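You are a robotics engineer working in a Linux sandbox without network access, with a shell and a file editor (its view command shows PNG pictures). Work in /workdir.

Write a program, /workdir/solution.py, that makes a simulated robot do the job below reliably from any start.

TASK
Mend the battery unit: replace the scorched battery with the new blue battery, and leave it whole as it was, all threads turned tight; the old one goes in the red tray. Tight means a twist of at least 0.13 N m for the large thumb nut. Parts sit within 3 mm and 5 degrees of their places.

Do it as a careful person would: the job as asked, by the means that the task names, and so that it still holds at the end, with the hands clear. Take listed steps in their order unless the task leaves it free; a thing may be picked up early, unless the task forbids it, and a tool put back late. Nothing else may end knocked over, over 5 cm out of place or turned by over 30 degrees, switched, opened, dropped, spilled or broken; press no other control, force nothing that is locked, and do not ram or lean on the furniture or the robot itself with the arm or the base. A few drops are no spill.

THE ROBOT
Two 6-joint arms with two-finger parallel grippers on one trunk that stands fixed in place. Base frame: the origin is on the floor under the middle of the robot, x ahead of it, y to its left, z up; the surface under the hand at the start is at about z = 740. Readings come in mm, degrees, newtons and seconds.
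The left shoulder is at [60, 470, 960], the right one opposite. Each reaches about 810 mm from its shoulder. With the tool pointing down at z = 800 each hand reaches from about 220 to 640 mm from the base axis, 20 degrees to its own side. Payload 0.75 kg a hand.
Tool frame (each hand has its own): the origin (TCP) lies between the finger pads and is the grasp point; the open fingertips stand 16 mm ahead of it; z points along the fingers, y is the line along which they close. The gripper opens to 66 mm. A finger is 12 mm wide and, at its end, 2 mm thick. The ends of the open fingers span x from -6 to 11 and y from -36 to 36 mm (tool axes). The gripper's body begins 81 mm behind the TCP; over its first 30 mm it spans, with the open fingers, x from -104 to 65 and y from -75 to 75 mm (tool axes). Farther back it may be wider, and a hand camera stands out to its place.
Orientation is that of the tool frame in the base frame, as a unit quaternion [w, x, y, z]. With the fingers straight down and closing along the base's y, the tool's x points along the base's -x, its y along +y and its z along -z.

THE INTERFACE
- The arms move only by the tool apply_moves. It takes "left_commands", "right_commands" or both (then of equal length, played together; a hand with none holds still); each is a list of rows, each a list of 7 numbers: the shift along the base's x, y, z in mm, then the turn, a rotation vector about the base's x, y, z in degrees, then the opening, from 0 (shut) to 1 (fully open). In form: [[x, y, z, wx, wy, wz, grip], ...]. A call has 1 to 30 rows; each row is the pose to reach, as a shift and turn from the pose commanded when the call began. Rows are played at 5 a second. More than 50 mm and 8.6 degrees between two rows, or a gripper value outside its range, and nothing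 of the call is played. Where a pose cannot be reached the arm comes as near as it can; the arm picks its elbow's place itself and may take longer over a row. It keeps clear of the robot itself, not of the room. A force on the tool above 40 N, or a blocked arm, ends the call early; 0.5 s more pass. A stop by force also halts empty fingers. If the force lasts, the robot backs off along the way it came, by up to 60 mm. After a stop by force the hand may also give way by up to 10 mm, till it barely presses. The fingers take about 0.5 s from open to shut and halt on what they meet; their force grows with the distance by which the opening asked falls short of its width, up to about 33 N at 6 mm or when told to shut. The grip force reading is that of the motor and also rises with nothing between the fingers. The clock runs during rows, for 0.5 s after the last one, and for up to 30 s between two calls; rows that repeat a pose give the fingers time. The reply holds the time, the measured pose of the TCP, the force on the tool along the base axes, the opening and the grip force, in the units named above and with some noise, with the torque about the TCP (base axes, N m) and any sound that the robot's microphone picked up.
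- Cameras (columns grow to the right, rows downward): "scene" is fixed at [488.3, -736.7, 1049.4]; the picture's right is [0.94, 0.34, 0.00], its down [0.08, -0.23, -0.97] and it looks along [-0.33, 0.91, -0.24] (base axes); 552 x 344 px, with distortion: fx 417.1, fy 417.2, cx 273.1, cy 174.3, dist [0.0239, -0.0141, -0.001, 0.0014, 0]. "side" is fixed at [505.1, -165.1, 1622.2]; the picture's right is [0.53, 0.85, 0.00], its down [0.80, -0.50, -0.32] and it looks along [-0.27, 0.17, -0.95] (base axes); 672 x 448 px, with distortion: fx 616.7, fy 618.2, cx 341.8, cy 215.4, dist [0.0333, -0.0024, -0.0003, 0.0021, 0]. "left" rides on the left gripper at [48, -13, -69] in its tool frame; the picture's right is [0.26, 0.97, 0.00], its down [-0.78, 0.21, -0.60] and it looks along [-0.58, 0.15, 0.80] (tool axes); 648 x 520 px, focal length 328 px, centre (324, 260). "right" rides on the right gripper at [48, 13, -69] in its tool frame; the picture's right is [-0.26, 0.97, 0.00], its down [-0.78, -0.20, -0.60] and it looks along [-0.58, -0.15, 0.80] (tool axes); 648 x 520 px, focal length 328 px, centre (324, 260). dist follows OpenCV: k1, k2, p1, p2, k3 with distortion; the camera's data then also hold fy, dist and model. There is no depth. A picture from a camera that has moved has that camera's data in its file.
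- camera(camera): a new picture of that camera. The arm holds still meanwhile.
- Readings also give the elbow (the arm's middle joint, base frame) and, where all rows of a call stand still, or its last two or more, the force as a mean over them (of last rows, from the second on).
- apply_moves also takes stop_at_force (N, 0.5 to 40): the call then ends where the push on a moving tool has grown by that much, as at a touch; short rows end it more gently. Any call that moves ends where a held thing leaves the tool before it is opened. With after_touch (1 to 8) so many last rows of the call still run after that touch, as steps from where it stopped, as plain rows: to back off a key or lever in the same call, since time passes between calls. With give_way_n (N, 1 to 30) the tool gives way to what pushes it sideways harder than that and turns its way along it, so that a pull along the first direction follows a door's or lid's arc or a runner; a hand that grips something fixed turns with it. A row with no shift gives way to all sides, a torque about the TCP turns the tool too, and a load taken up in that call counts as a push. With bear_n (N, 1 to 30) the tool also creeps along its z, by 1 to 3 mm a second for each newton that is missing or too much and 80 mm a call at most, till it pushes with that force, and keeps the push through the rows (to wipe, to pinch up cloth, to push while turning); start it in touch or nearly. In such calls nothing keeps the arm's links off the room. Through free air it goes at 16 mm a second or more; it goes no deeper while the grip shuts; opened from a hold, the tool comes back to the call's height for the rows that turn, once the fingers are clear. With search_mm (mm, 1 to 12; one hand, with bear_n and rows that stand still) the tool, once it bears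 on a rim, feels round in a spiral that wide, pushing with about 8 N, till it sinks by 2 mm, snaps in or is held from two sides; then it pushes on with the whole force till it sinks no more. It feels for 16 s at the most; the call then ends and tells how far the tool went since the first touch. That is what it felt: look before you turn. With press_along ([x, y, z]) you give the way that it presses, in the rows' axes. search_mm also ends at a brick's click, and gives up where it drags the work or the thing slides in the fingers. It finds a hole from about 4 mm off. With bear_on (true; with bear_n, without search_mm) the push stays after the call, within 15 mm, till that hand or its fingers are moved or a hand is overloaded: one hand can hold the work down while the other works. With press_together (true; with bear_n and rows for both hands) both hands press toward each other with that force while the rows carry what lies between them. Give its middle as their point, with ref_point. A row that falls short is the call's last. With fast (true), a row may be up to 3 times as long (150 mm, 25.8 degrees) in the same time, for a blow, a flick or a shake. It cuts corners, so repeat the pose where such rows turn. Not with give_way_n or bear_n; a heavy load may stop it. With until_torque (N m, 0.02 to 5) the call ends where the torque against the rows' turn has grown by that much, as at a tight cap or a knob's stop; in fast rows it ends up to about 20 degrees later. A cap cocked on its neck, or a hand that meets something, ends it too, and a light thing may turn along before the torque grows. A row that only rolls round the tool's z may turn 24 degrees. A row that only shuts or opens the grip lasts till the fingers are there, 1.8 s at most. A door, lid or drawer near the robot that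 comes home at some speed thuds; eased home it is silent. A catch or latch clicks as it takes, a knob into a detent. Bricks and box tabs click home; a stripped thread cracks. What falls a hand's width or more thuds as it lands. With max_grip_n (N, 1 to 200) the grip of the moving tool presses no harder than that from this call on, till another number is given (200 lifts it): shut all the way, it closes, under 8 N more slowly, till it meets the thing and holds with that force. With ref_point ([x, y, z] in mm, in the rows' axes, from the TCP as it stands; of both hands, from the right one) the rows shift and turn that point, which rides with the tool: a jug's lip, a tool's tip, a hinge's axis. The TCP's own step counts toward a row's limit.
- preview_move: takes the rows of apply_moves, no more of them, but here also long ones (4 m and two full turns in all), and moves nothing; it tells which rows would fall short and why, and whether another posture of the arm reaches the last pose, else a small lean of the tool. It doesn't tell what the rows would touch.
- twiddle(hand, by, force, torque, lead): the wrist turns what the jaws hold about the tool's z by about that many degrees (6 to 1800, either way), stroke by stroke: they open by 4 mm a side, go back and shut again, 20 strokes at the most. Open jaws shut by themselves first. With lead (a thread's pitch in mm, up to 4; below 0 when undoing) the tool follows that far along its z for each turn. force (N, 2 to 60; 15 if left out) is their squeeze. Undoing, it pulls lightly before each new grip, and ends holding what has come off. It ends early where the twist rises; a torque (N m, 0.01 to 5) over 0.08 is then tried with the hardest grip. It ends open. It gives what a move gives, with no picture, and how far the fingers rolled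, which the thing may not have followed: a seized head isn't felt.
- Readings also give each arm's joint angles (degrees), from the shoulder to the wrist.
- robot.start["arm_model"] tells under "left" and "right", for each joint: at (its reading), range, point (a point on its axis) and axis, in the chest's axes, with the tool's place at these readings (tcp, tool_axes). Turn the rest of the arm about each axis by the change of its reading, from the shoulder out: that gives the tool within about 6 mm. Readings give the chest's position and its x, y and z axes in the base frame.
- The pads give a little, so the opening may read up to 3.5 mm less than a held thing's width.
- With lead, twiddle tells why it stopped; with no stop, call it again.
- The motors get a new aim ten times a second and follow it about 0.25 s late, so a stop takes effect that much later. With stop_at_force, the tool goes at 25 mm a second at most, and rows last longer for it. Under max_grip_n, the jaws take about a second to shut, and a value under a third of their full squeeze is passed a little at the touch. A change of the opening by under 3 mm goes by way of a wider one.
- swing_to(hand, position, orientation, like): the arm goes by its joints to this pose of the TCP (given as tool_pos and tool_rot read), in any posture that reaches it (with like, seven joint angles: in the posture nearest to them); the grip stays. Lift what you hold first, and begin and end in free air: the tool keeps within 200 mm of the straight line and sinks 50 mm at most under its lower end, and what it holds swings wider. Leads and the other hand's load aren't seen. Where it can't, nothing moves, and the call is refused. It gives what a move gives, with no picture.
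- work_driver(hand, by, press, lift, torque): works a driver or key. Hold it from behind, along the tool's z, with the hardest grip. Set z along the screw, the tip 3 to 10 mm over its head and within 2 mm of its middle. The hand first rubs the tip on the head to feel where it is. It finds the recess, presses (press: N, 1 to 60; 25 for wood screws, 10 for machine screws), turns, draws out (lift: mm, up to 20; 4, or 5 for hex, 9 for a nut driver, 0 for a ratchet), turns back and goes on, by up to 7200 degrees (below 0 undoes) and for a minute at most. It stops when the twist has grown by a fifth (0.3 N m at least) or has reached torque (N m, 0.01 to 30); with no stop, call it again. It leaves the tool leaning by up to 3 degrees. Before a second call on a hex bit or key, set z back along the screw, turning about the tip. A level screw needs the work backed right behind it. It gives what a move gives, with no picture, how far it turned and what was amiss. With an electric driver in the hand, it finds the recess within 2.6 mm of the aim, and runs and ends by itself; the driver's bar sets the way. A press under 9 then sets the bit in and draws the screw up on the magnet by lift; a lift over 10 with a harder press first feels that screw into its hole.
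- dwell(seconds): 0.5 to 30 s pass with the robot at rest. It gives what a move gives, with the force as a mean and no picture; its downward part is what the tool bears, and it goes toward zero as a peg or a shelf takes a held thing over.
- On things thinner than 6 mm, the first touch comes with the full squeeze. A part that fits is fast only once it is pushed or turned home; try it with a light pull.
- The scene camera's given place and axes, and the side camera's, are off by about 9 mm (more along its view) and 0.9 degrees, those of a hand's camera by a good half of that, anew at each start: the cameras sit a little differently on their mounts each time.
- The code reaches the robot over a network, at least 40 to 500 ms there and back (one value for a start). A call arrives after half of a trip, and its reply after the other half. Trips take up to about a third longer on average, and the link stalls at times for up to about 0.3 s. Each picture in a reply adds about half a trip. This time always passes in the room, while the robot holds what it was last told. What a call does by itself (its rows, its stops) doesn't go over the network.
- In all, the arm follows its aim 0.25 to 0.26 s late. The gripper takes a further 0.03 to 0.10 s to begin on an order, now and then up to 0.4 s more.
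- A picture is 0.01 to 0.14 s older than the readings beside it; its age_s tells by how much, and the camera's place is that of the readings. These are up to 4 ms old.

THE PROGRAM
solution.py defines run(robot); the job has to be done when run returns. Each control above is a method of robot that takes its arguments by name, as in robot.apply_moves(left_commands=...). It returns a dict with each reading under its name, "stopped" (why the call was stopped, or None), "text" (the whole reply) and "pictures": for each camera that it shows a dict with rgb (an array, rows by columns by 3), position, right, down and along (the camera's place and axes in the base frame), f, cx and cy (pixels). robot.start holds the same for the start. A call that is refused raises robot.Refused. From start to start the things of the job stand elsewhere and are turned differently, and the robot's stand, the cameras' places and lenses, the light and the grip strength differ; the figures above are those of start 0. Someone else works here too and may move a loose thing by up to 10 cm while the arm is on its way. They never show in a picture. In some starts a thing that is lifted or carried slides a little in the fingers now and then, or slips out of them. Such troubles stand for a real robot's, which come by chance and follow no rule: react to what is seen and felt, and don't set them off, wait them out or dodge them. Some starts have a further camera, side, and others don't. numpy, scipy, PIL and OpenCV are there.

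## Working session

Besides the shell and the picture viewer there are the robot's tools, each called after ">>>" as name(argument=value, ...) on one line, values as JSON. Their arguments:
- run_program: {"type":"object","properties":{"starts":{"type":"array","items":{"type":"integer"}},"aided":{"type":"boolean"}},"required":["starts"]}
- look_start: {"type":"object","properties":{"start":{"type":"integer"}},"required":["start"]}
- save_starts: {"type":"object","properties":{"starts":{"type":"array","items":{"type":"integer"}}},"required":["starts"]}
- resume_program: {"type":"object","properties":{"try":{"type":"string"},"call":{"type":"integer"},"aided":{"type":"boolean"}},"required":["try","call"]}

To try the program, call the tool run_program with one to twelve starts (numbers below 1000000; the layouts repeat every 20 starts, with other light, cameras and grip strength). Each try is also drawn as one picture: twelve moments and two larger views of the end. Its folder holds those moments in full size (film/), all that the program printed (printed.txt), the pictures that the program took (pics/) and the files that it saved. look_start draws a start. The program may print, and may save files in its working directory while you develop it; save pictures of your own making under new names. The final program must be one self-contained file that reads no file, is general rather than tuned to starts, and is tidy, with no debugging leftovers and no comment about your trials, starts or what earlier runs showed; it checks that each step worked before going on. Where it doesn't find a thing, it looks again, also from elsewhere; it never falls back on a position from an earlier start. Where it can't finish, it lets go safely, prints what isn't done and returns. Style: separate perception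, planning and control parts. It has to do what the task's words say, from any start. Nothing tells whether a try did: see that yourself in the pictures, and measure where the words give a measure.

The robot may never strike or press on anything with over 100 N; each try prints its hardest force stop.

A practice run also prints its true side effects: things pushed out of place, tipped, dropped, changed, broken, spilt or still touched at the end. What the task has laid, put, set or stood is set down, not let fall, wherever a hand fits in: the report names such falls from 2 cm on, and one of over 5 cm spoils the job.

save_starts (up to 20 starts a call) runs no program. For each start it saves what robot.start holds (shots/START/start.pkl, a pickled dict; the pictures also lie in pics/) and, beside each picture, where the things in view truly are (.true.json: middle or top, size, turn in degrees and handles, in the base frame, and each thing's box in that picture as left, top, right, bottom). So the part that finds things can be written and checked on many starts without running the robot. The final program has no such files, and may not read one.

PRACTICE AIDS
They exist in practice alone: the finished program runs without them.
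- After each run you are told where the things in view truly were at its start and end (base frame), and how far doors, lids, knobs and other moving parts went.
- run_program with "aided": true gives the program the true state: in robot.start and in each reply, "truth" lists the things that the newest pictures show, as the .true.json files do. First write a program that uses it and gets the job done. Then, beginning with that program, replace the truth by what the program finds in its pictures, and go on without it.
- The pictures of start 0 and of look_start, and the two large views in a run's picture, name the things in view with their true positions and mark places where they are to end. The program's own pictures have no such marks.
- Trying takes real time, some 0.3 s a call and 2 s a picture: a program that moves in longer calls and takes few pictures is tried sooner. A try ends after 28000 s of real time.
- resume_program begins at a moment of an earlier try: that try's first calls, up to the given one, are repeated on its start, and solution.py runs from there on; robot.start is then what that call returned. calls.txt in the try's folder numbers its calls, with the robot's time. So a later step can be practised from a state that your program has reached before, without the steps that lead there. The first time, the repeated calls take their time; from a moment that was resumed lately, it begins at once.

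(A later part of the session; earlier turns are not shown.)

```bash
cd /workdir; cat src/h_plan.py src/k_arm.py
```

```text
# ======================================================================================
# Planning: which hand takes a part how, and where it sets it down
# ======================================================================================

Grip = namedtuple("Grip", "width opening poses")    # poses: of the tool, in the part's frame
Goals = namedtuple("Goals", "poses costs exact")    # poses that a part may end in; exact ones need a square grasp
Move = namedtuple("Move", "cost arm grasp goal")


def turned(p, yaws):
    return np.array([p @ level_pose(0, 0, 0, yaw) for yaw in yaws])


class Planner:
    """Costs are in mm of detour that would be worth making to avoid something."""

    RELAY, STRETCHED, BLOCKED = 250.0, 500.0, 2000.0
    CLEARANCE = 9.0
    TIPPING = 30.0    # a part on its side that is set down so slanted falls upright

    def __init__(self, scene, bench, arms):
        self.scene, self.bench, self.arms = scene, bench, arms
        self.misses = []    # tool poses at which a grasp has failed

    def grip(self, part):
        """A battery is taken near one end, where the finger passes the stud."""
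        if part is self.scene.nut:
            yaws = range(0, 360, 180 if part.lying == ON_SIDE else 45)
            return Grip(22.4, 44.0, [hand_pose((0, 0, 13 if part.lying == UPRIGHT else 12), yaw) for yaw in yaws])
        if part is self.scene.bar:
            width = 2 * part.half[0] - 0.6
            return Grip(width, width + 14.6, [hand_pose((0, 0, 12.5), yaw) @ pose((-3, 0, 0)) for yaw in (-90, 90)])
        width = 2 * part.half[1] - 0.7
        height, opening = (TIP_Z, width + 9.7) if part.mounted else (13.0, width + 12.7)
        return Grip(width, opening, [hand_pose((0, 0, height), yaw) @ pose((-19, 0, 0)) for yaw in (0, 180)])

    def _leaning_grasps(self, part):
        """The grasps, with the hand leaning to either side about the fingers' pads."""
        pad = pose((np.mean(TIP_X), 0, TIP_Z - 4))
        return [(grasp @ nudged(pad, (0, 0, 0, 0, lean, 0)) @ inverse(pad), abs(lean))
                for grasp in self.grip(part).poses for lean in (-32, -16, 16, 32)]

    def _fingertips(self, part, back=0.0):
        return np.array([finger_corner(side, self.grip(part).opening, back, near, True)
                         for near in (0, 1) for side in (-1, 1)])

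    def _cost(self, arm, part, tools):
        """How ill each of these tool poses suits the arm when it works on the part."""
        def placed(points):
            return np.einsum("nij,pj->npi", tools[:, :3, :3], points) + tools[:, None, :3, 3]

        def strikes(points, margin, depth):
            return (BENCH + self.scene.tops(points, margin, skip=part) > points[..., 2] + depth).any(1)

        spare, roll = arm.spare_reach(tools), np.abs(arm.roll_at(tools))
        tilt = np.degrees(np.arccos(np.clip(-tools[:, 2, 2], -1, 1)))
        corners = placed(HAND_CORNERS)
        on_platform = ((corners[..., 0] < PLATFORM_FRONT + 15) & (corners[..., 2] < PLATFORM_TOP + 12)).any(1)
        knuckles = placed(np.concatenate([knuckle_corners(side, self.grip(part).opening) for side in (-1, 1)]))
        blocked = strikes(placed(self._fingertips(part)), 2.0, 5.0) | strikes(knuckles, 5.0, -2.0) | (spare < 2)
        cost = (2 * np.maximum(50 - spare, 0) + self.STRETCHED * (spare < 20) + self.BLOCKED * blocked
                + 0.5 * np.maximum(roll - 120, 0) + 2 * tilt + 60 * strikes(placed(self._fingertips(part, 16)), 0.0, 0.0)
                + (self.bench.cluttered(corners) * np.maximum(BENCH + 140 - corners[..., 2], 0)).sum(1) / 2)
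        if tilt.max() > 10:
            cost += self.BLOCKED / 2 * strikes(np.concatenate([corners, knuckles], 1), 30.0, -12.0)
        for miss in self.misses:
            near = np.linalg.norm(tools[:, :3, 3] - miss[:3, 3], axis=1) < 12
            cost += self.BLOCKED / 2 * (near & (np.abs(tools - miss)[:, :3, :3].max((1, 2)) < 0.4))
        return np.where((spare < -15) | (roll > 163) | (tilt > 38) | on_platform, np.inf, cost)

    def seat(self, part):
        poses = turned(self.scene.seat(part), range(0, 360, 90 if part is self.scene.nut else 180))
        return Goals(poses, np.zeros(len(poses)), True)

    def tray(self):
        """In the middle of the tray, and lengthwise if the arm can."""
        yaws = np.arange(0, 360, 15)
        middle = self.scene.tray.pose @ pose((0, 0, TRAY_WALL - TRAY_HALF[2] + self.scene.old.half[2]))
        return Goals(turned(middle, yaws), 0.5 * np.abs(wrap(yaws, 180)), False)

    def _footprints(self, part, poses):
        """Points under the part, and under the fingers that open beside it, for each pose."""
        body = plan_grid((0, 0), part.half, part.half[:2].min() - 0.01, 0.0).reshape(-1, 3)
        ends = part.half * [(x, y, 0) for x in (-1, 1) for y in (-1, 1)]
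        points = np.concatenate([body, ends] + [carry(grasp, self._fingertips(part)) for grasp in self.grip(part).poses[:4]])
        return np.einsum("nij,pj->npi", poses[:, :3, :3], points) + poses[:, None, :3, 3]

    def room(self, part, poses):
        return self.bench.room(self._footprints(part, poses), skip=part).min(1)

    def parking(self, part, onward):
        """Free places on the bench from which some hand can take the part on to its goals."""
        scene = self.scene
        places = plan_grid(scene.case.pose[:2, 3], (220, 340), 10.0, BENCH + part.half[2]).reshape(-1, 3)
        places = places[self.bench.room(places, skip=part) > part.half[:2].min() + 8]
        yaws = yaw_of(part.pose) + np.arange(0, 360, 90 if part is scene.nut else 30)
        poses = np.tile(turned(np.eye(4), yaws), (len(places), 1, 1))
        poses[:, :3, 3] = np.repeat(places, len(yaws), 0)
        room = self.room(part, poses)
        poses, room = poses[room > 8], room[room > 8]
        costs = 0.4 * np.linalg.norm(poses[:, :2, 3] - scene.case.pose[:2, 3], axis=1) + 4 * np.maximum(26 - room, 0)
        if part in (scene.nut, scene.bar):    # leave free what both hands reach
            tools = np.tile(hand_pose((0, 0, 0)), (*self._footprints(part, poses).shape[:2], 1, 1))
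            tools[..., :3, 3] = self._footprints(part, poses)
            costs += 500 * np.all([arm.spare_reach(tools) > 20 for arm in self.arms], 0).mean(1)
        if part is scene.nut:    # it rolls if it is let fall
            costs += 1.5 * np.maximum(self.bench.front + 90 - poses[:, 0, 3], 0)
        costs += np.min([self._cost(arm, part, poses @ grasp)
                         + (self._cost(arm, part, onward.poses @ grasp) + onward.costs).min()
                         for arm in self.arms for grasp in self.grip(part).poses[::len(self.grip(part).poses) // 2]], 0)
        if part.lying == ON_SIDE:
            tipped = turn(-self.TIPPING * part.hinge)
            poses = poses @ pose((0, 0, np.abs(tipped[2]) @ part.half - part.half[2]), tipped)
        return Goals(poses[np.isfinite(costs)], costs[np.isfinite(costs)], False)

    def _grasps(self, part, square):
        """The ways to take the part, with their costs, the best first."""
        def rated(grasps):
            return [(self._cost(arm, part, (part.pose @ grasp)[None])[0] + lean, arm, grasp)
                    for arm in self.arms for grasp, lean in grasps]

        if part.holder:
            return [(0.0, part.holder, inverse(part.in_hand))]
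        ways = rated([(grasp, 0) for grasp in self.grip(part).poses])
        if not square and not part.mounted and (part.perched or part.lying != UPRIGHT
                                                or min(cost for cost, _, _ in ways) > self.RELAY / 2):
            ways += rated(self._leaning_grasps(part))
        return sorted(ways, key=lambda way: way[0])

    def hemmed_in(self, part):
        """Whether the fingers find no room beside the part."""
        return not part.mounted and self.BLOCKED <= self._grasps(part, False)[0][0] < np.inf

    def choose(self, part, goals):
        """The best way to bring the part to one of the goals; its cost is infinite if there is none."""
        best = Move(np.inf, None, None, None)
        for first, arm, grasp in self._grasps(part, goals.exact)[:24]:
            if len(goals.poses) and first + goals.costs.min() < best.cost:
                tools = goals.poses @ grasp
                rolling = np.abs(arm.roll_at(tools) - arm.roll_at(part.pose @ grasp))
                costs = first + goals.costs + self._cost(arm, part, tools) + 0.15 * rolling
                if costs.min() < best.cost:
                    best = Move(costs.min(), arm, grasp, goals.poses[costs.argmin()])
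        return best

    def next_move(self, part, goals):
        """The first move toward the goals, and whether it only hands the part on by way of the bench."""
        if goals.exact and (part.perched or part.lying != UPRIGHT):
            return self.choose(part, self.parking(part, goals)), True
        direct = self.choose(part, goals)
        if direct.cost > self.RELAY:
            relay = self.choose(part, self.parking(part, goals))
            if relay.cost + self.RELAY < direct.cost:
                return relay, True
        return direct, False

    def drag(self, part):
        """The arm that slides a part toward more room with its shut fingertips, where it presses, and the shift."""
        shifts = 40 * ring_outline(np.zeros(3), 1.0, "dark").points
        body = carry(part.pose, plan_grid((0, 0), 0.8 * part.half, 4.0, 0.0)).reshape(-1, 3)
        foot = part.pose[2, 3] - part.half[2] - BENCH
        hindered = sum((self.scene.tops(body + share * shifts[:, None], 0.0, skip=part) > foot + 5).sum(1)
                       for share in (0.25, 0.5, 1.0))
        shift = shifts[np.argmin(hindered - self.bench.room(body + shifts[:, None], skip=part).mean(1))]
        top = part.pose[:3, 3] + (0, 0, part.half[2] + TIP_Z)
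        return (*self._best_tool(part, lambda yaw: hand_pose(top, yaw) @ pose((-np.mean(TIP_X), 0, 0))), shift)

    def _best_tool(self, part, tool_at):
        """The arm, and the turn of the hand, that suit best."""
        tools = np.array([tool_at(yaw) for yaw in range(0, 360, 45)])
        costs = np.array([self._cost(arm, part, tools) + 0.2 * np.abs(arm.roll_at(tools)) - 0.1 * arm.spare_reach(tools)
                          for arm in self.arms])
        a, k = np.unravel_index(costs.argmin(), costs.shape)
        return self.arms[a], tools[k]

    def close_view(self, part, place):
        """The arm and the tool's pose from which the camera sees a place closely and aslant."""
        height = max(self.scene.tops(place, 75.0, skip=part) + 32, self.scene.tops(place, 5.0, skip=part) + 62)
        return self._best_tool(part, lambda yaw: hand_pose((*place[:2], BENCH + height), yaw) @ pose((20, 0, 0)))

    def lookouts(self, arm, place):
        """Poses from which the camera sees the bench all round a place."""
        return [arm.within_reach(hand_pose((place[0] + ahead, place[1], BENCH + 160))) for ahead in (-25, 45, -95)]

    def meeting(self, giver, taker, part):
        """For passing a part that is upside down: the giver's tool pose, level and toward the other arm,
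        and the grasp on the part's true top that keeps the taker's fingers farthest from the giver's."""
        side = np.sign(giver.kinematics.shoulder[1])
        place = (self.scene.case.pose[0, 3] - 30, 0.0, BENCH + 170)
        tool = pose(place, turn((-90 * side, 0, 0))) @ hand_pose((0, 0, 0))
        lying, part.lying = part.lying, UPRIGHT
        grasps, part.lying = self.grip(part).poses, lying
        tips = np.array([(np.mean(TIP_X), y, TIP_Z) for y in (-part.half[1], part.half[1])])

        def worth(grasp):
            between = part.in_hand @ part.body @ grasp
            apart = np.linalg.norm(carry(between, tips)[:, None] - tips, axis=2).min()
            return min(apart, 12.0) - 0.05 * abs(taker.posture(tool @ between)[5])

        return tool, max(grasps, key=worth)

    def route(self, part, goal):
        """Tool poses that carry the held part to above the goal, no higher than need be."""
        start, radius = part.pose, length(part.half[:2])
        places = np.linspace(start[:2, 3], goal[:2, 3], int(length(goal[:2, 3] - start[:2, 3]) / 22) + 2)
        tops = np.maximum(self.scene.tops(places, radius + 22, skip=part), 2 * TRAY_HALF[2])
        tops = np.where(self.bench.cluttered(places) > 0.2, np.maximum(tops, STUD_TOP), tops)
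        if abs(wrap(yaw_of(goal) - yaw_of(start))) > 30:
            tops[0] = max(tops[0], STUD_TOP)
        heights = BENCH + tops + self.CLEARANCE + max(np.abs(p[2, :3]) @ part.half for p in (start, goal))
        poses = [raised(start, heights[0] - start[2, 3])]
        poses += [pose((*place, z), goal[:3, :3]) for place, z in zip(places, heights)]
        return [p @ inverse(part.in_hand) for p in poses]

    def viewpoints(self, arm, wide):
        """High places on the arm's own side; from each the camera sees a strip across the bench."""
        side = np.sign(arm.kinematics.shoulder[1])
        places = ((260, 340), (380, 340), (500, 300)) if wide else ((230, 140), (330, 140), (430, 140))
        return [arm.within_reach(hand_pose((x, side * y, BENCH + 350)), 30) for x, y in places]

    def resting_place(self, arm):
        return hand_pose((300.0, 330.0 * np.sign(arm.kinematics.shoulder[1]), BENCH + 260))


# ======================================================================================
# Control: the arms
# ======================================================================================

class Kinematics:
    """The six moving joints of one arm."""

    def __init__(self, start, side):
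        model = start["arm_model"][side]
        chest = pose(start["chest position"], np.array(start["chest axes"], float).T)
        self.moving = [i for i, (low, high) in enumerate(model["range"]) if high > low]
        self.home = np.array(model["at"], float)[self.moving]
        self.limits = np.array(model["range"], float)[self.moving]
        self.points = carry(chest, np.array(model["point"])[self.moving])
        self.axes = unit(np.array(model["axis"])[self.moving] @ chest[:3, :3].T)
        self.tool = chest @ pose(model["tcp"], Rotation.from_matrix(np.array(model["tool_axes"]).T).as_matrix())
        self.shoulder = self.points[1]
        self.span = length(self.points[2] - self.points[1]) + length(self.points[4] - self.points[2])
        self.hand_length = length(self.tool[:3, 3] - self.points[4])

    def forward(self, joints):
        """The tool's pose, and its motion per degree of each joint."""
        link, axes, points = np.eye(4), [], []
        for axis, point, angle in zip(self.axes, self.points, joints - self.home):
            axes.append(link[:3, :3] @ axis)
            points.append(carry(link, point))
            rotation = turn(axis * angle)
            link = link @ pose(point - rotation @ point, rotation)
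        tool = link @ self.tool
        axes = np.array(axes)
        return tool, np.r_[np.radians(np.cross(axes, tool[:3, 3] - points)).T, axes.T]

    def solve(self, tool, joints):
        """Joint angles near the given ones for the tool's pose, or as near it as they get."""
        scale = np.array([1, 1, 1, 3, 3, 3.0])
        for _ in range(40):
            reached, jacobian = self.forward(joints)
            a = jacobian * scale[:, None]
            step = np.linalg.solve(a.T @ a + 0.02 * np.eye(6), a.T @ (motion(reached, tool) * scale))
            joints = joints + step * min(1.0, 15 / max(np.abs(step).max(), 1e-9))
            joints[2] = max(joints[2], 8.0)
            if np.abs(step).max() < 0.005:
                break
        return joints


class Rig:
    """The link to the robot; keeps the newest readings."""

    def __init__(self, robot):
        self.robot, self.readings = robot, robot.start

    def call(self, control, **arguments):
        reply = getattr(self.robot, control)(**arguments)
        if "left_tool_pos" in reply:
            self.readings = reply
        return reply


class Arm:
    """One arm.  Each joint sags and trails its aim by its friction, so the aim is led by that much."""

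    TRAIL = np.array([0.11, 0.88, 0.22, 0.09, 0.09, 0.05])
    SAG = np.array([0.0, -1.5, -0.45, 0.0, 0.0, 0.0])
    SCATTER = np.array([0.08, 0.12, 0.14, 0.08, 0.1, 0.1])
    MOUNTS = {"left": pose((48.5, -12.5, -67.9), turn((-31.2, -23.95, 72.45))),
              "right": pose((48.5, 12.5, -70.3), turn((-25.75, -33.35, 100.82)))}

    def __init__(self, rig, side):
        self.rig, self.side = rig, side
        self.kinematics = Kinematics(rig.robot.start, side)
        self.mount = self.MOUNTS[side]    # the camera in the tool frame
        self.error = np.zeros(15)         # of the readings, as the Registration has it
        self.sag = self.SAG.copy()
        self.lead = -np.sign(self.SAG) * self.TRAIL
        self.aim = self.joints + self.sag + self.lead
        self.grip = 1.0

    def reading(self, name):
        return self.rig.readings[f"{self.side}_{name}"]

    @property
    def joints(self):
        return np.array(self.reading("joint angles"), float)[self.kinematics.moving]

    @property
    def gap(self):
        return float(self.reading("finger_gap"))

    @property
    def place(self):
        return np.array(self.reading("tool_pos"), float)

    def true_pose(self, joints, place):
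        """The tool's pose that goes with these readings."""
        offsets, foot, passing = np.split(self.error, (6, 9))
        forward = self.kinematics.forward
        return moved(pose(place - forward(joints)[0][:3, 3] + foot) @ forward(joints + offsets)[0], passing)

    @property
    def tool(self):
        return self.true_pose(self.joints, self.place)

    @property
    def roll_sense(self):
        """+1 where the last joint turns the tool anticlockwise, seen from above."""
        return np.sign(self.kinematics.forward(self.joints)[1][5, 5])

    @property
    def roll_angle(self):
        return self.roll_sense * self.joints[5]

    @property
    def roll_trail(self):
        """How far the last joint's aim lies ahead of it, anticlockwise."""
        return self.roll_sense * (self.aim - self.joints)[5]

    def _stretch(self, tools):
        """From the shoulder to the wrist, for any number of tool poses."""
        k = self.kinematics
        return tools[..., :3, 3] - self.error[6:9] - k.hand_length * tools[..., :3, 2] - k.shoulder

    def spare_reach(self, tools):
        """How much farther the arm could stretch."""
        return self.kinematics.span - np.linalg.norm(self._stretch(tools), axis=-1)

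    def roll_at(self, tools):
        """About the roll_angle that goes with tool poses that point down."""
        stretch = self._stretch(tools)
        facing = np.arctan2(-tools[..., 1, 0], -tools[..., 0, 0])
        return wrap(np.degrees(facing - np.arctan2(stretch[..., 1], stretch[..., 0])))

    def within_reach(self, tool, spare=12.0):
        """The pose, drawn level toward the shoulder as far as need be."""
        stretch = self._stretch(tool)
        excess = length(stretch[:2]) - np.sqrt((self.kinematics.span - spare) ** 2 - stretch[2] ** 2)
        return pose((*(-max(excess, 0.0) * unit(stretch[:2])), 0.0)) @ tool

    def _play(self, aims, **options):
        """Send joint aims as rows; returns why a call was stopped, or None."""
        slack = self.aim - self.joints - self.lead
        for first in range(0, len(aims), 30):
            origin, part = self.kinematics.forward(self.aim)[0], aims[first:first + 30]
            rows = [[*motion(origin, self.kinematics.forward(aim)[0]).tolist(), self.grip] for aim in part]
            stopped = self.rig.call("apply_moves", **{f"{self.side}_commands": rows}, **options)["stopped"]
            self.aim = part[-1]
            if stopped:
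                self.aim, self.lead = self.joints + self.sag, np.zeros(6)
                return stopped
        self.lead = np.clip(self.aim - self.joints - slack, -self.TRAIL, self.TRAIL)
        return None

    def _led(self, path):
        """Aims that make the joints follow the path, and each joint's lead at its end."""
        aims, lead, before = [], self.lead, self.joints
        for joints in path:
            change = joints - before
            going = np.abs(change) > 0.06
            lead = np.where(going, np.sign(change) * self.TRAIL, lead)
            before = np.where(going, joints, before)
            aims.append(before + self.sag + lead)
        return aims, lead

    def posture(self, target):
        """Joint angles with which the tool truly has the target pose; the wrist keeps its way of bending."""
        k, start = self.kinematics, self.joints + self.error[:6]
        target = moved(k.forward(start)[0], motion(self.tool, target))
        joints = k.solve(target, start)
        if joints[4] < 0:
            joints = k.solve(target, joints * (1, 1, 1, 1, -1, 1) + (0, 0, 0, 180, 0, 180))
        return wrap(joints - self.error[:6])

    def _path(self, targets, stride):
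        """Joint angles along straight lines through the targets, slowing down at the end."""
        k, start, path = self.kinematics, self.joints, []
        for target in targets:
            end = self.posture(target)
            first, last = k.forward(start)[0][:3, 3], k.forward(end)[0][:3, 3]
            turning = max(np.abs(end - start)[3:].max(), *(length(k.forward(joints)[1][3:] @ (end - start))
                                                           for joints in (start, end)))
            count = int(max(length(last - first) / stride, turning / 6)) + 1
            finish = (0.5, 0.15, 0.0) if target is targets[-1] else (0.0,)
            for share in np.r_[np.arange(1, count), count - np.array(finish)] / count:
                between = start + share * (end - start)
                path.append(k.solve(pose(first + share * (last - first), k.forward(between)[0][:3, :3]), between))
            start = end
        return path

    def swing(self, position):
        """Go to a pose in free air by the robot's own means, which makes the commanded pose known."""
        self.rig.call("swing_to", hand=self.side, position=position.tolist(),
                      orientation=[0.0, 0.0, 1.0, 0.0], like=self.reading("joint angles"))
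        self.aim = self.kinematics.solve(hand_pose(position), self.joints)
        self.lead = np.clip(self.aim - self.joints - self.sag, -self.TRAIL, self.TRAIL)

    def travel(self, *targets, stride=25.0, wait=3, touching=False):
        """Move in straight lines; returns why the move was stopped, or None."""
        start = self.joints
        aims, lead = self._led(self._path(targets, stride))
        stopped = self._play(aims + aims[-1:] * wait)
        if not stopped:
            went = np.abs(self.joints - start) > 0.4
            self.lead = np.where(went, lead, self.lead)
            if wait >= 3 and not touching:
                self.sag += 0.25 * went * np.clip(self.aim - self.joints - self.lead - self.sag, -1, 1)
        return stopped

    def _trim(self, miss, tolerance):
        """The change of those joints that are worth moving for this miss."""
        jacobian = self.kinematics.forward(self.joints)[1] / tolerance[:, None]
        miss, best, change = miss / tolerance, np.inf, np.zeros(6)
        for bits in range(1, 64):
            choice = np.flatnonzero([bits >> j & 1 for j in range(6)])
            columns = jacobian[:, choice]
            step = np.linalg.solve(columns.T @ columns + 0.5 * np.eye(len(choice)), columns.T @ miss)
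            cost = (np.sum((miss - columns @ step) ** 2) + 0.5 * step @ step
                    + np.sum((columns * self.SCATTER[choice]) ** 2))
            if cost < best:
                best, change = cost, np.zeros(6)
                change[choice] = step
        return change

    def settle(self, target, tolerance, tries=8):
        """Close in on the target in steps that fall a little short."""
        tolerance = np.array(tolerance, float)
        for _ in range(tries):
            miss = motion(self.tool, target)
            if np.abs(miss / tolerance).max() < 1:
                return True
            start, change = self.joints, self._trim(miss, tolerance)
            way = np.sign(change)
            pulling = way * np.maximum(self.lead * way, 0.8 * self.TRAIL) + 0.7 * change
            resting = np.clip(self.lead, -0.7 * self.TRAIL, 0.7 * self.TRAIL)
            self._play([self.aim - self.lead + np.where(way != 0, pulling, resting)] * 5)
            self.lead = np.where((self.joints - start) * way > 0.15, way * self.TRAIL, self.lead)
        return np.abs(motion(self.tool, target) / tolerance).max() < 1

    def set_grip(self, opening, **options):
        self.grip = float(np.clip(opening, 0.0, 1.0))
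        return self._play([self.aim], **options)

    def roll(self, angle, stride=22.0, wait=1, **options):
        """Turn the last joint alone, anticlockwise seen from above."""
        count = int(abs(angle) / stride) + 1
        step = np.eye(6)[5] * self.roll_sense * angle / count
        return self._play([self.aim + step * min(n + 1, count) for n in range(count + wait)], **options)

    def _bearing(self, shift):
        """The aim with which the tool would rest this far from where it is held now."""
        k = self.kinematics
        return k.solve(pose(shift) @ k.forward(self.joints)[0], self.joints) + self.sag

    def bear(self, depth):
        """Let the arm go slack but for a downward push; it gives about a newton per mm."""
        return self._play([self._bearing((0, 0, -depth))] * 3)

    def pull(self, height):
        """Pull straight up with the big joints alone, so that a thing that stays isn't dragged aside."""
        lifting = self.kinematics.forward(self.joints)[1][2] * (0, 1, 1, 0, 0, 0)
        change = height * lifting / (lifting @ lifting) + np.sign(lifting) * self.TRAIL
        return self._play([self.joints + self.sag + share * change for share in (0.5, 0.75, 1, 1, 1)])
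```

```bash
cd /workdir; cat src/l_skills.py
```

```text
# ======================================================================================
# Control: looking, picking up, setting down and fitting in
# ======================================================================================

class Trouble(Exception):
    """A step did not work out."""


class Hands:
    """What the two hands can do.  One works at a time while the other rests out of its way."""

    SAFE_HEIGHT = BENCH + 135
    # Where to try when a part catches: along the tool's x and y, and a twist.  The camera tells x least well.
    ASIDE = ((0, 0, 0), (1.5, 0, 0.7), (-1.5, 0, -0.7), (0, 1.2, -0.4), (0, -1.2, 0.4))

    def __init__(self, rig, arms, scene, bench, planner):
        self.rig, self.arms, self.scene, self.bench, self.planner = rig, arms, scene, bench, planner
        self.resting, self.calibrated = set(), set()
        self.surveyed = False
        self.touched = False    # the case may have been pushed since the last picture

    # ---- moving

    def check_hold(self, arm):
        part = self.scene.held(arm)
        if part and arm.gap < 0.6 * self.planner.grip(part).width:
            part.lose()
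            raise Trouble(f"the {part.name} has slipped out of the fingers")

    def press(self, arm, *targets, stride=2.0, wait=3, touching=True):
        """A slow move that may end in touch; returns why it was stopped, or None."""
        self.touched |= touching and outside(self.scene.case.pose, targets[-1][:3, 3], CASE_HALF) < 40
        stopped = arm.travel(*targets, stride=stride, wait=wait, touching=touching)
        if stopped:
            note('stopped', stopped[:150], arm.gap)  #dbg
            arm.set_grip(arm.grip)
        self.check_hold(arm)
        return stopped

    def move(self, arm, *targets, stride=25.0, wait=3):
        """A move through free air."""
        stopped = self.press(arm, *targets, stride=stride, wait=wait, touching=False)
        if stopped:
            raise Trouble(f"the {arm.side} arm was stopped ({stopped})")

    def _rise(self, arm):
        """The poses by which the hand gets straight up to the safe height."""
        tool = arm.tool
        if tool[2, 3] > self.SAFE_HEIGHT - 10:
            return []
        clear = raised(tool, max(BENCH + 85 - tool[2, 3], 0))
        return [clear, arm.within_reach(raised(tool, self.SAFE_HEIGHT - tool[2, 3]))]

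    def rest(self, arm):
        if arm not in self.resting:
            place = self.planner.resting_place(arm)
            if self._rise(arm):
                self.move(arm, *self._rise(arm), place, wait=0)
            arm.swing(place[:3, 3])
            self.resting.add(arm)

    def use(self, arm):
        for other in self.arms:
            if other is not arm:
                self.rest(other)
        self.resting.discard(arm)

    def approach(self, arm, target):
        """Bring the empty hand over the top of everything to a pose above the work."""
        self.use(arm)
        over = arm.within_reach(raised(target, max(self.SAFE_HEIGHT - target[2, 3], 0)))
        self.move(arm, *self._rise(arm), over, arm.within_reach(target, 5))

    def open(self, arm, gap):
        arm.set_grip(gap / FULL_GAP)

    # ---- looking

    def picture(self, arm):
        if self.touched:
            self.scene.registration.loosen_case(1.5, 1.0)
            self.touched = False
        self.scene.registration.follow(arm)
        return Sight(View(self.rig.call("camera", camera=arm.side)["pictures"][arm.side]), arm)

    def look(self, arm, part):
        """A picture in which the part is found; whatever the hand holds is followed as well."""
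        scene, sight = self.scene, self.picture(arm)
        note('look', arm.side, part.name, 'call', len(self.rig.robot.log) - 1)  #dbg
        self.check_hold(arm)
        if scene.held(arm):
            scene.track_held(sight)
        if part is not scene.case:
            scene.track(sight, scene.case)
        if not part.holder and not scene.find(sight, part):
            if part is scene.case:
                self.surveyed = False
            else:
                part.lose()
            raise Trouble(f"the {part.name} isn't where it was")
        return sight

    def _calibrate(self, arm, sights):
        mount, fit = max((calibrate_mount(sight.view, arm.mount, arm.gap) for sight in sights),
                         key=lambda result: result[1].support)
        note('mount', arm.side, round(fit.support, 2), offset(arm.mount, mount))  #dbg
        if fit.support > 0.5:
            arm.mount = mount
            self.calibrated.add(arm)

    def survey(self):
        """Look over the bench from high up, find every part that isn't known, and map the free places."""
        scene, sights, self.surveyed = self.scene, [], False
        for wide in (False, True):
            for arm in self.arms:
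                self.rest(arm)
                self.use(arm)
                self.open(arm, FULL_GAP)
                own = []
                for viewpoint in self.planner.viewpoints(arm, wide):
                    self.move(arm, viewpoint, stride=35)
                    own.append(self.picture(arm))
                if arm not in self.calibrated:
                    self._calibrate(arm, own)
                self.surveyed |= any([scene.find(sight, scene.case) for sight in own])
                sights += own
            if self.surveyed:
                self.bench.draw(sights)
                if all([part.known or self._find_in(sights, part) for part in scene.parts]):
                    return self.bench.mark_clutter()
        missing = [part for part in scene.parts if not part.known] or [scene.case]
        raise Trouble(f"the {missing[0].name} is nowhere to be seen")

    def inspect(self, part, expected):
        """Look closely at where a part is expected; tells whether it lies about there."""
        arm, tool = self.planner.close_view(part, expected[:3, 3])
        arm.grip = 1.0
        self.approach(arm, tool)
        sight = self.picture(arm)
        note('inspect', arm.side, part.name, expected[:3, 3], 'call', len(self.rig.robot.log) - 1)  #dbg
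        self.scene.track(sight, self.scene.case)
        return self.scene.identify(sight, part, expected)

    def _find_in(self, sights, part):
        """Find a part with the help of pictures from afar.  One that may have fallen is looked at closely."""
        if part.pose is None or part is self.scene.tray:
            return self.scene.locate(sights, part)
        guesses = []
        for _, guess in self.scene.hints(sights, part, fallen=True):
            if all(length(guess[:2, 3] - other[:2, 3]) > 25 for other in guesses):
                guesses.append(guess)
        if part is self.scene.nut and length(self.scene.off_seat(part, part.pose)[0][:2]) < 15:
            guesses.insert(1, self.scene.seat(part))
        return any(self.inspect(part, guess) for guess in guesses[:4])

    def seek(self, part):
        """Look for a part around the place where it was last; tells whether it was found."""
        arm = max(self.arms, key=lambda arm: arm.spare_reach(hand_pose(part.pose[:3, 3])))
        arm.grip, sights = 1.0, []
        for tool in self.planner.lookouts(arm, part.pose[:3, 3]):
            self.approach(arm, tool)
            sights.append(self.picture(arm))
            note('lookout', arm.side, part.name, 'call', len(self.rig.robot.log) - 1)  #dbg
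            self.scene.track(sights[-1], self.scene.case)
        return self._find_in(sights, part)

    # ---- picking up and setting down

    def close_on(self, arm, part, grasp):
        """Go the last way down, and shut the fingers on the part."""
        target = part.pose @ grasp
        self.press(arm, target, stride=5)
        arm.settle(target, (1, 1, 1.5, 1.2, 1.2, 3 if part is self.scene.nut else 1), 4)
        note('at', part.name, motion(target, arm.tool))  #dbg
        if part is self.scene.old and part.mounted:    # only its upper half stands out of the pocket
            arm.bear(3)
        arm.set_grip(0, max_grip_n=200)
        if abs(arm.gap - self.planner.grip(part).width) > 4.5:
            self.planner.misses.append(target)
            if not part.mounted:
                part.lose()
            raise Trouble(f"the fingers have missed the {part.name}")

    def pick(self, arm, part, grasp):
        scene, planned, lying = self.scene, part.pose, part.lying
        arm.grip = self.planner.grip(part).opening / FULL_GAP
        self.approach(arm, raised(planned @ grasp, 55))
        for height in (20, None):
            self.look(arm, scene.case if part.mounted else part)
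            change = offset(planned, part.pose)
            if length(change[:2]) > 25 or abs(change[5]) > 15 or part.lying != lying:
                raise Trouble(f"the {part.name} has been moved")
            if height:
                self.move(arm, arm.within_reach(raised(part.pose @ grasp, height), 5), stride=12)
        self.close_on(arm, part, grasp)
        part.attach(arm)
        self.lift(arm)

    def lift(self, arm):
        """Draw the held part straight up, clear of what it sat in, and see how it is held."""
        part = self.scene.held(arm)
        self.press(arm, raised(arm.tool, 15), stride=3)
        self.move(arm, self.planner.route(part, part.pose)[0], stride=6)
        self.look(arm, part)
        note('in hand', part.in_hand[:3, 3], part.in_hand[:2, 2] * 57.3, arm.gap)  #dbg

    def carry_to(self, arm, goal):
        self.move(arm, *self.planner.route(self.scene.held(arm), goal))

    def let_go(self, arm):
        self.open(arm, arm.gap + 12)
        self.move(arm, arm.tool @ pose((0, 0, -35)), stride=8)

    def set_down(self, arm, goal):
        """Lower the held part until it stands, and let go."""
        part = self.scene.held(arm)
        target = goal @ inverse(part.in_hand)
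        self.move(arm, raised(target, 10), stride=8)
        self.press(arm, raised(target, -5), stride=3)
        height = part.pose[2, 3] - goal[2, 3]
        note('down', part.name, height)  #dbg
        if height > 7:
            raise Trouble(f"something is in the way of the {part.name}")
        part.put(level_pose(*part.pose[:2, 3], goal[2, 3], yaw_of(part.pose)))
        self.let_go(arm)
        if tilt_of(goal) < 5:
            self.look(arm, part)
        else:
            part.lose()
            if not self.inspect(part, part.pose):
                raise Trouble(f"the {part.name} has rolled away")

    def park(self, arm, onward):
        """Set the held part down on a free place of the bench."""
        part = self.scene.held(arm)
        for _ in range(4):
            move = self.planner.choose(part, self.planner.parking(part, onward))
            if move.goal is None:
                break
            note('park', part.name, move.goal[:3, 3] - self.scene.case.pose[:3, 3], yaw_of(move.goal), move.cost)  #dbg
            self.carry_to(arm, move.goal)
            self.bench.recheck(self.look(arm, part))
            if self.planner.room(part, move.goal[None])[0] > 4:
                return self.set_down(arm, move.goal)
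        raise Trouble(f"there is no free place for the {part.name}")

    def lay_in_tray(self, arm):
        part = self.scene.held(arm)
        for _ in range(4):
            move = self.planner.choose(part, self.planner.tray())
            if move.goal is None:
                break
            self.carry_to(arm, move.goal)
            before = self.scene.tray.pose
            self.look(arm, self.scene.tray)
            change = self.scene.tray.pose[:3, 3] - before[:3, 3]
            if length(change) < 15:
                return self.set_down(arm, pose(change) @ move.goal)
        raise Trouble("cannot get over the tray")

    # ---- putting right what has fallen

    def drag(self, part):
        """Press on the part's top with the shut fingertips, and slide it to where there is more room."""
        arm, tool, shift = self.planner.drag(part)
        note('drag', part.name, shift)  #dbg
        arm.grip = 0.02
        self.approach(arm, raised(tool, 30))
        self.press(arm, raised(tool, -2), stride=3)
        self.press(arm, pose(shift) @ raised(arm.tool, -5), stride=4)
        self.move(arm, raised(arm.tool, 40), stride=8)
        part.lose()
        if not self.inspect(part, pose(shift) @ part.pose):
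            raise Trouble(f"the {part.name} has slid away")

    def _take_over(self, giver, taker, grasp):
        """With the hands facing each other, close in on the giver's part by sight and take it."""
        part, scene = self.scene.held(giver), self.scene
        seen, leeway = part.pose, scene.FOUND
        for back in (55, 30, 16):
            self.move(taker, seen @ part.body @ grasp @ pose((0, 0, -back)), stride=10)
            self.check_hold(giver)
            sight = self.picture(taker)
            fit = scene.fit(sight, part, seen, leeway)
            note('take over', back, 'call', len(self.rig.robot.log) - 1, fit is not None and offset(seen, fit))  #dbg
            if fit is None:
                raise Trouble(f"the {part.name} isn't seen in the other hand")
            seen, leeway = fit, scene.HELD
        target = seen @ part.body @ grasp
        self.move(taker, target, stride=3)
        taker.settle(target, (1, 1, 1, 2, 2, 2), 5)
        note('taker at', offset(target, taker.tool))  #dbg
        taker.set_grip(0, max_grip_n=200)
        if abs(taker.gap - self.planner.grip(part).width) > 4.5:
            self.open(taker, FULL_GAP)
            raise Trouble(f"the other hand has missed the {part.name}")
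        self.open(giver, giver.gap + 14)
        part.put(seen @ part.body)
        part.lying = UPRIGHT
        part.attach(taker)

    def turn_over(self, giver):
        """Turn the held part over by passing it to the other hand."""
        part, taker = self.scene.held(giver), next(arm for arm in self.arms if arm is not giver)
        meeting, grasp = self.planner.meeting(giver, taker, part)
        apart = pose((0, 0, -110))
        stations = {giver: meeting @ apart, taker: meeting @ part.in_hand @ part.body @ grasp @ apart}
        self.move(giver, *self._rise(giver), hand_pose(stations[giver][:3, 3]), wait=0)
        self.resting.clear()
        try:
            self.open(taker, self.planner.grip(part).opening + 6)
            self.move(giver, stations[giver])
            self.move(taker, stations[taker])
            self.move(giver, meeting, stride=15)
            self._take_over(giver, taker, grasp)
        finally:
            for arm in sorted(self.arms, key=lambda arm: arm is part.holder):
                away = hand_pose(stations[arm][:3, 3]) if arm is part.holder else self.planner.resting_place(arm)
                arm.travel(stations[arm], stride=10, wait=0)
                arm.travel(away)
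        self.use(taker)
        self.look(taker, part)

    # ---- fitting in

    def over_seat(self, part, yaw, height, aside=(0, 0, 0)):
        """The tool's pose with which the held part stands so high over its seat."""
        x, y, twist = aside
        return self.scene.seat(part) @ level_pose(0, 0, height, yaw + twist) @ inverse(part.in_hand) @ pose((x, y, 0))

    def _height(self, part):
        return self.scene.off_seat(part, part.pose)[0][2]

    def _hover(self, arm, yaw, height, aside=(0, 0, 0)):
        spin = 5.0 if self.scene.held(arm) is self.scene.nut else 0.35
        arm.settle(self.over_seat(self.scene.held(arm), yaw, height, aside), (0.4, 0.4, 2.5, 0.8, 0.8, spin), 4)
        self.check_hold(arm)

    def line_up(self, arm, yaw, entry, aside=(0, 0, 0)):
        """Hold the part just above the height at which it would first touch, and right over its seat."""
        part, scene = self.scene.held(arm), self.scene
        self.carry_to(arm, scene.seat(part) @ level_pose(0, 0, 0, yaw))
        before = scene.case.pose
        self.look(arm, scene.case)
        if length(scene.case.pose[:2, 3] - before[:2, 3]) > 15:
            raise Trouble("the unit has been moved")
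        if not part.sits_well:
            raise Trouble(f"the {part.name} hangs askew in the fingers")
        self.move(arm, self.over_seat(part, yaw, entry + 6), stride=5)
        for _ in range(3):
            self._hover(arm, yaw, entry + 5)
            self.look(arm, scene.case)
            miss = motion(arm.tool, self.over_seat(part, yaw, entry + 5))
            note('line up', miss)  #dbg
            if length(miss[:2]) < 1.5 and (abs(miss[5]) < 1 or part is scene.nut):
                break
        self._hover(arm, yaw, entry + 4, aside)

    def _pass(self, arm, yaw, entry):
        """Lower the part past a rim at this height; where it catches, lift it and try a little aside.
        Tells whether it passed."""
        part = self.scene.held(arm)
        for aside in self.ASIDE:
            if any(aside):
                self.press(arm, self.over_seat(part, yaw, entry + 4, aside))
                self._hover(arm, yaw, entry + 3, aside)
            self.press(arm, self.over_seat(part, yaw, entry - 6, aside))
            note('pass', entry, aside, self.scene.off_seat(part, part.pose))  #dbg
            if self._height(part) < entry - 2.5:
                return True
        return False

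    def fit_in(self, arm, goal):
        """Put the held battery into its pocket, or the bar onto the stud and the pins."""
        part, scene = self.scene.held(arm), self.scene
        yaw = 180.0 * round(yaw_of(inverse(scene.seat(part)) @ goal) / 180)
        foot = scene.seat(part)[2, 3] - part.half[2] - BENCH
        entries = [top - foot for top in ((STUD_TOP, PIN_TOP) if part is scene.bar else (DECK,))]
        for _ in range(3):
            self.line_up(arm, yaw, entries[0])
            if all(self._pass(arm, yaw, entry) for entry in entries):
                tips_below = TIP_Z - part.in_hand[2, 3]
                home = 0.0 if part is scene.bar else max(tips_below, 0.0)    # the fingertips meet the deck first
                self.press(arm, self.over_seat(part, yaw, home - 4), stride=3)
                note('home', home, scene.off_seat(part, part.pose))  #dbg
                part.put(scene.seat(part), mounted=True)
                self.let_go(arm)
                return self.confirm_seated(arm, part)
            self.press(arm, raised(arm.tool, entries[0] + 8 - self._height(part)), stride=3)
        raise Trouble(f"the {part.name} doesn't go into its place")

    def confirm_seated(self, arm, part):
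        scene = self.scene
        seen = scene.fit(self.look(arm, scene.case), part, part.pose, scene.HELD)
        note('seated', seen is not None and scene.off_seat(part, seen))  #dbg
        if seen is None or not scene.seated(part, seen):
            part.lose()
            raise Trouble(f"the {part.name} isn't seated")
```

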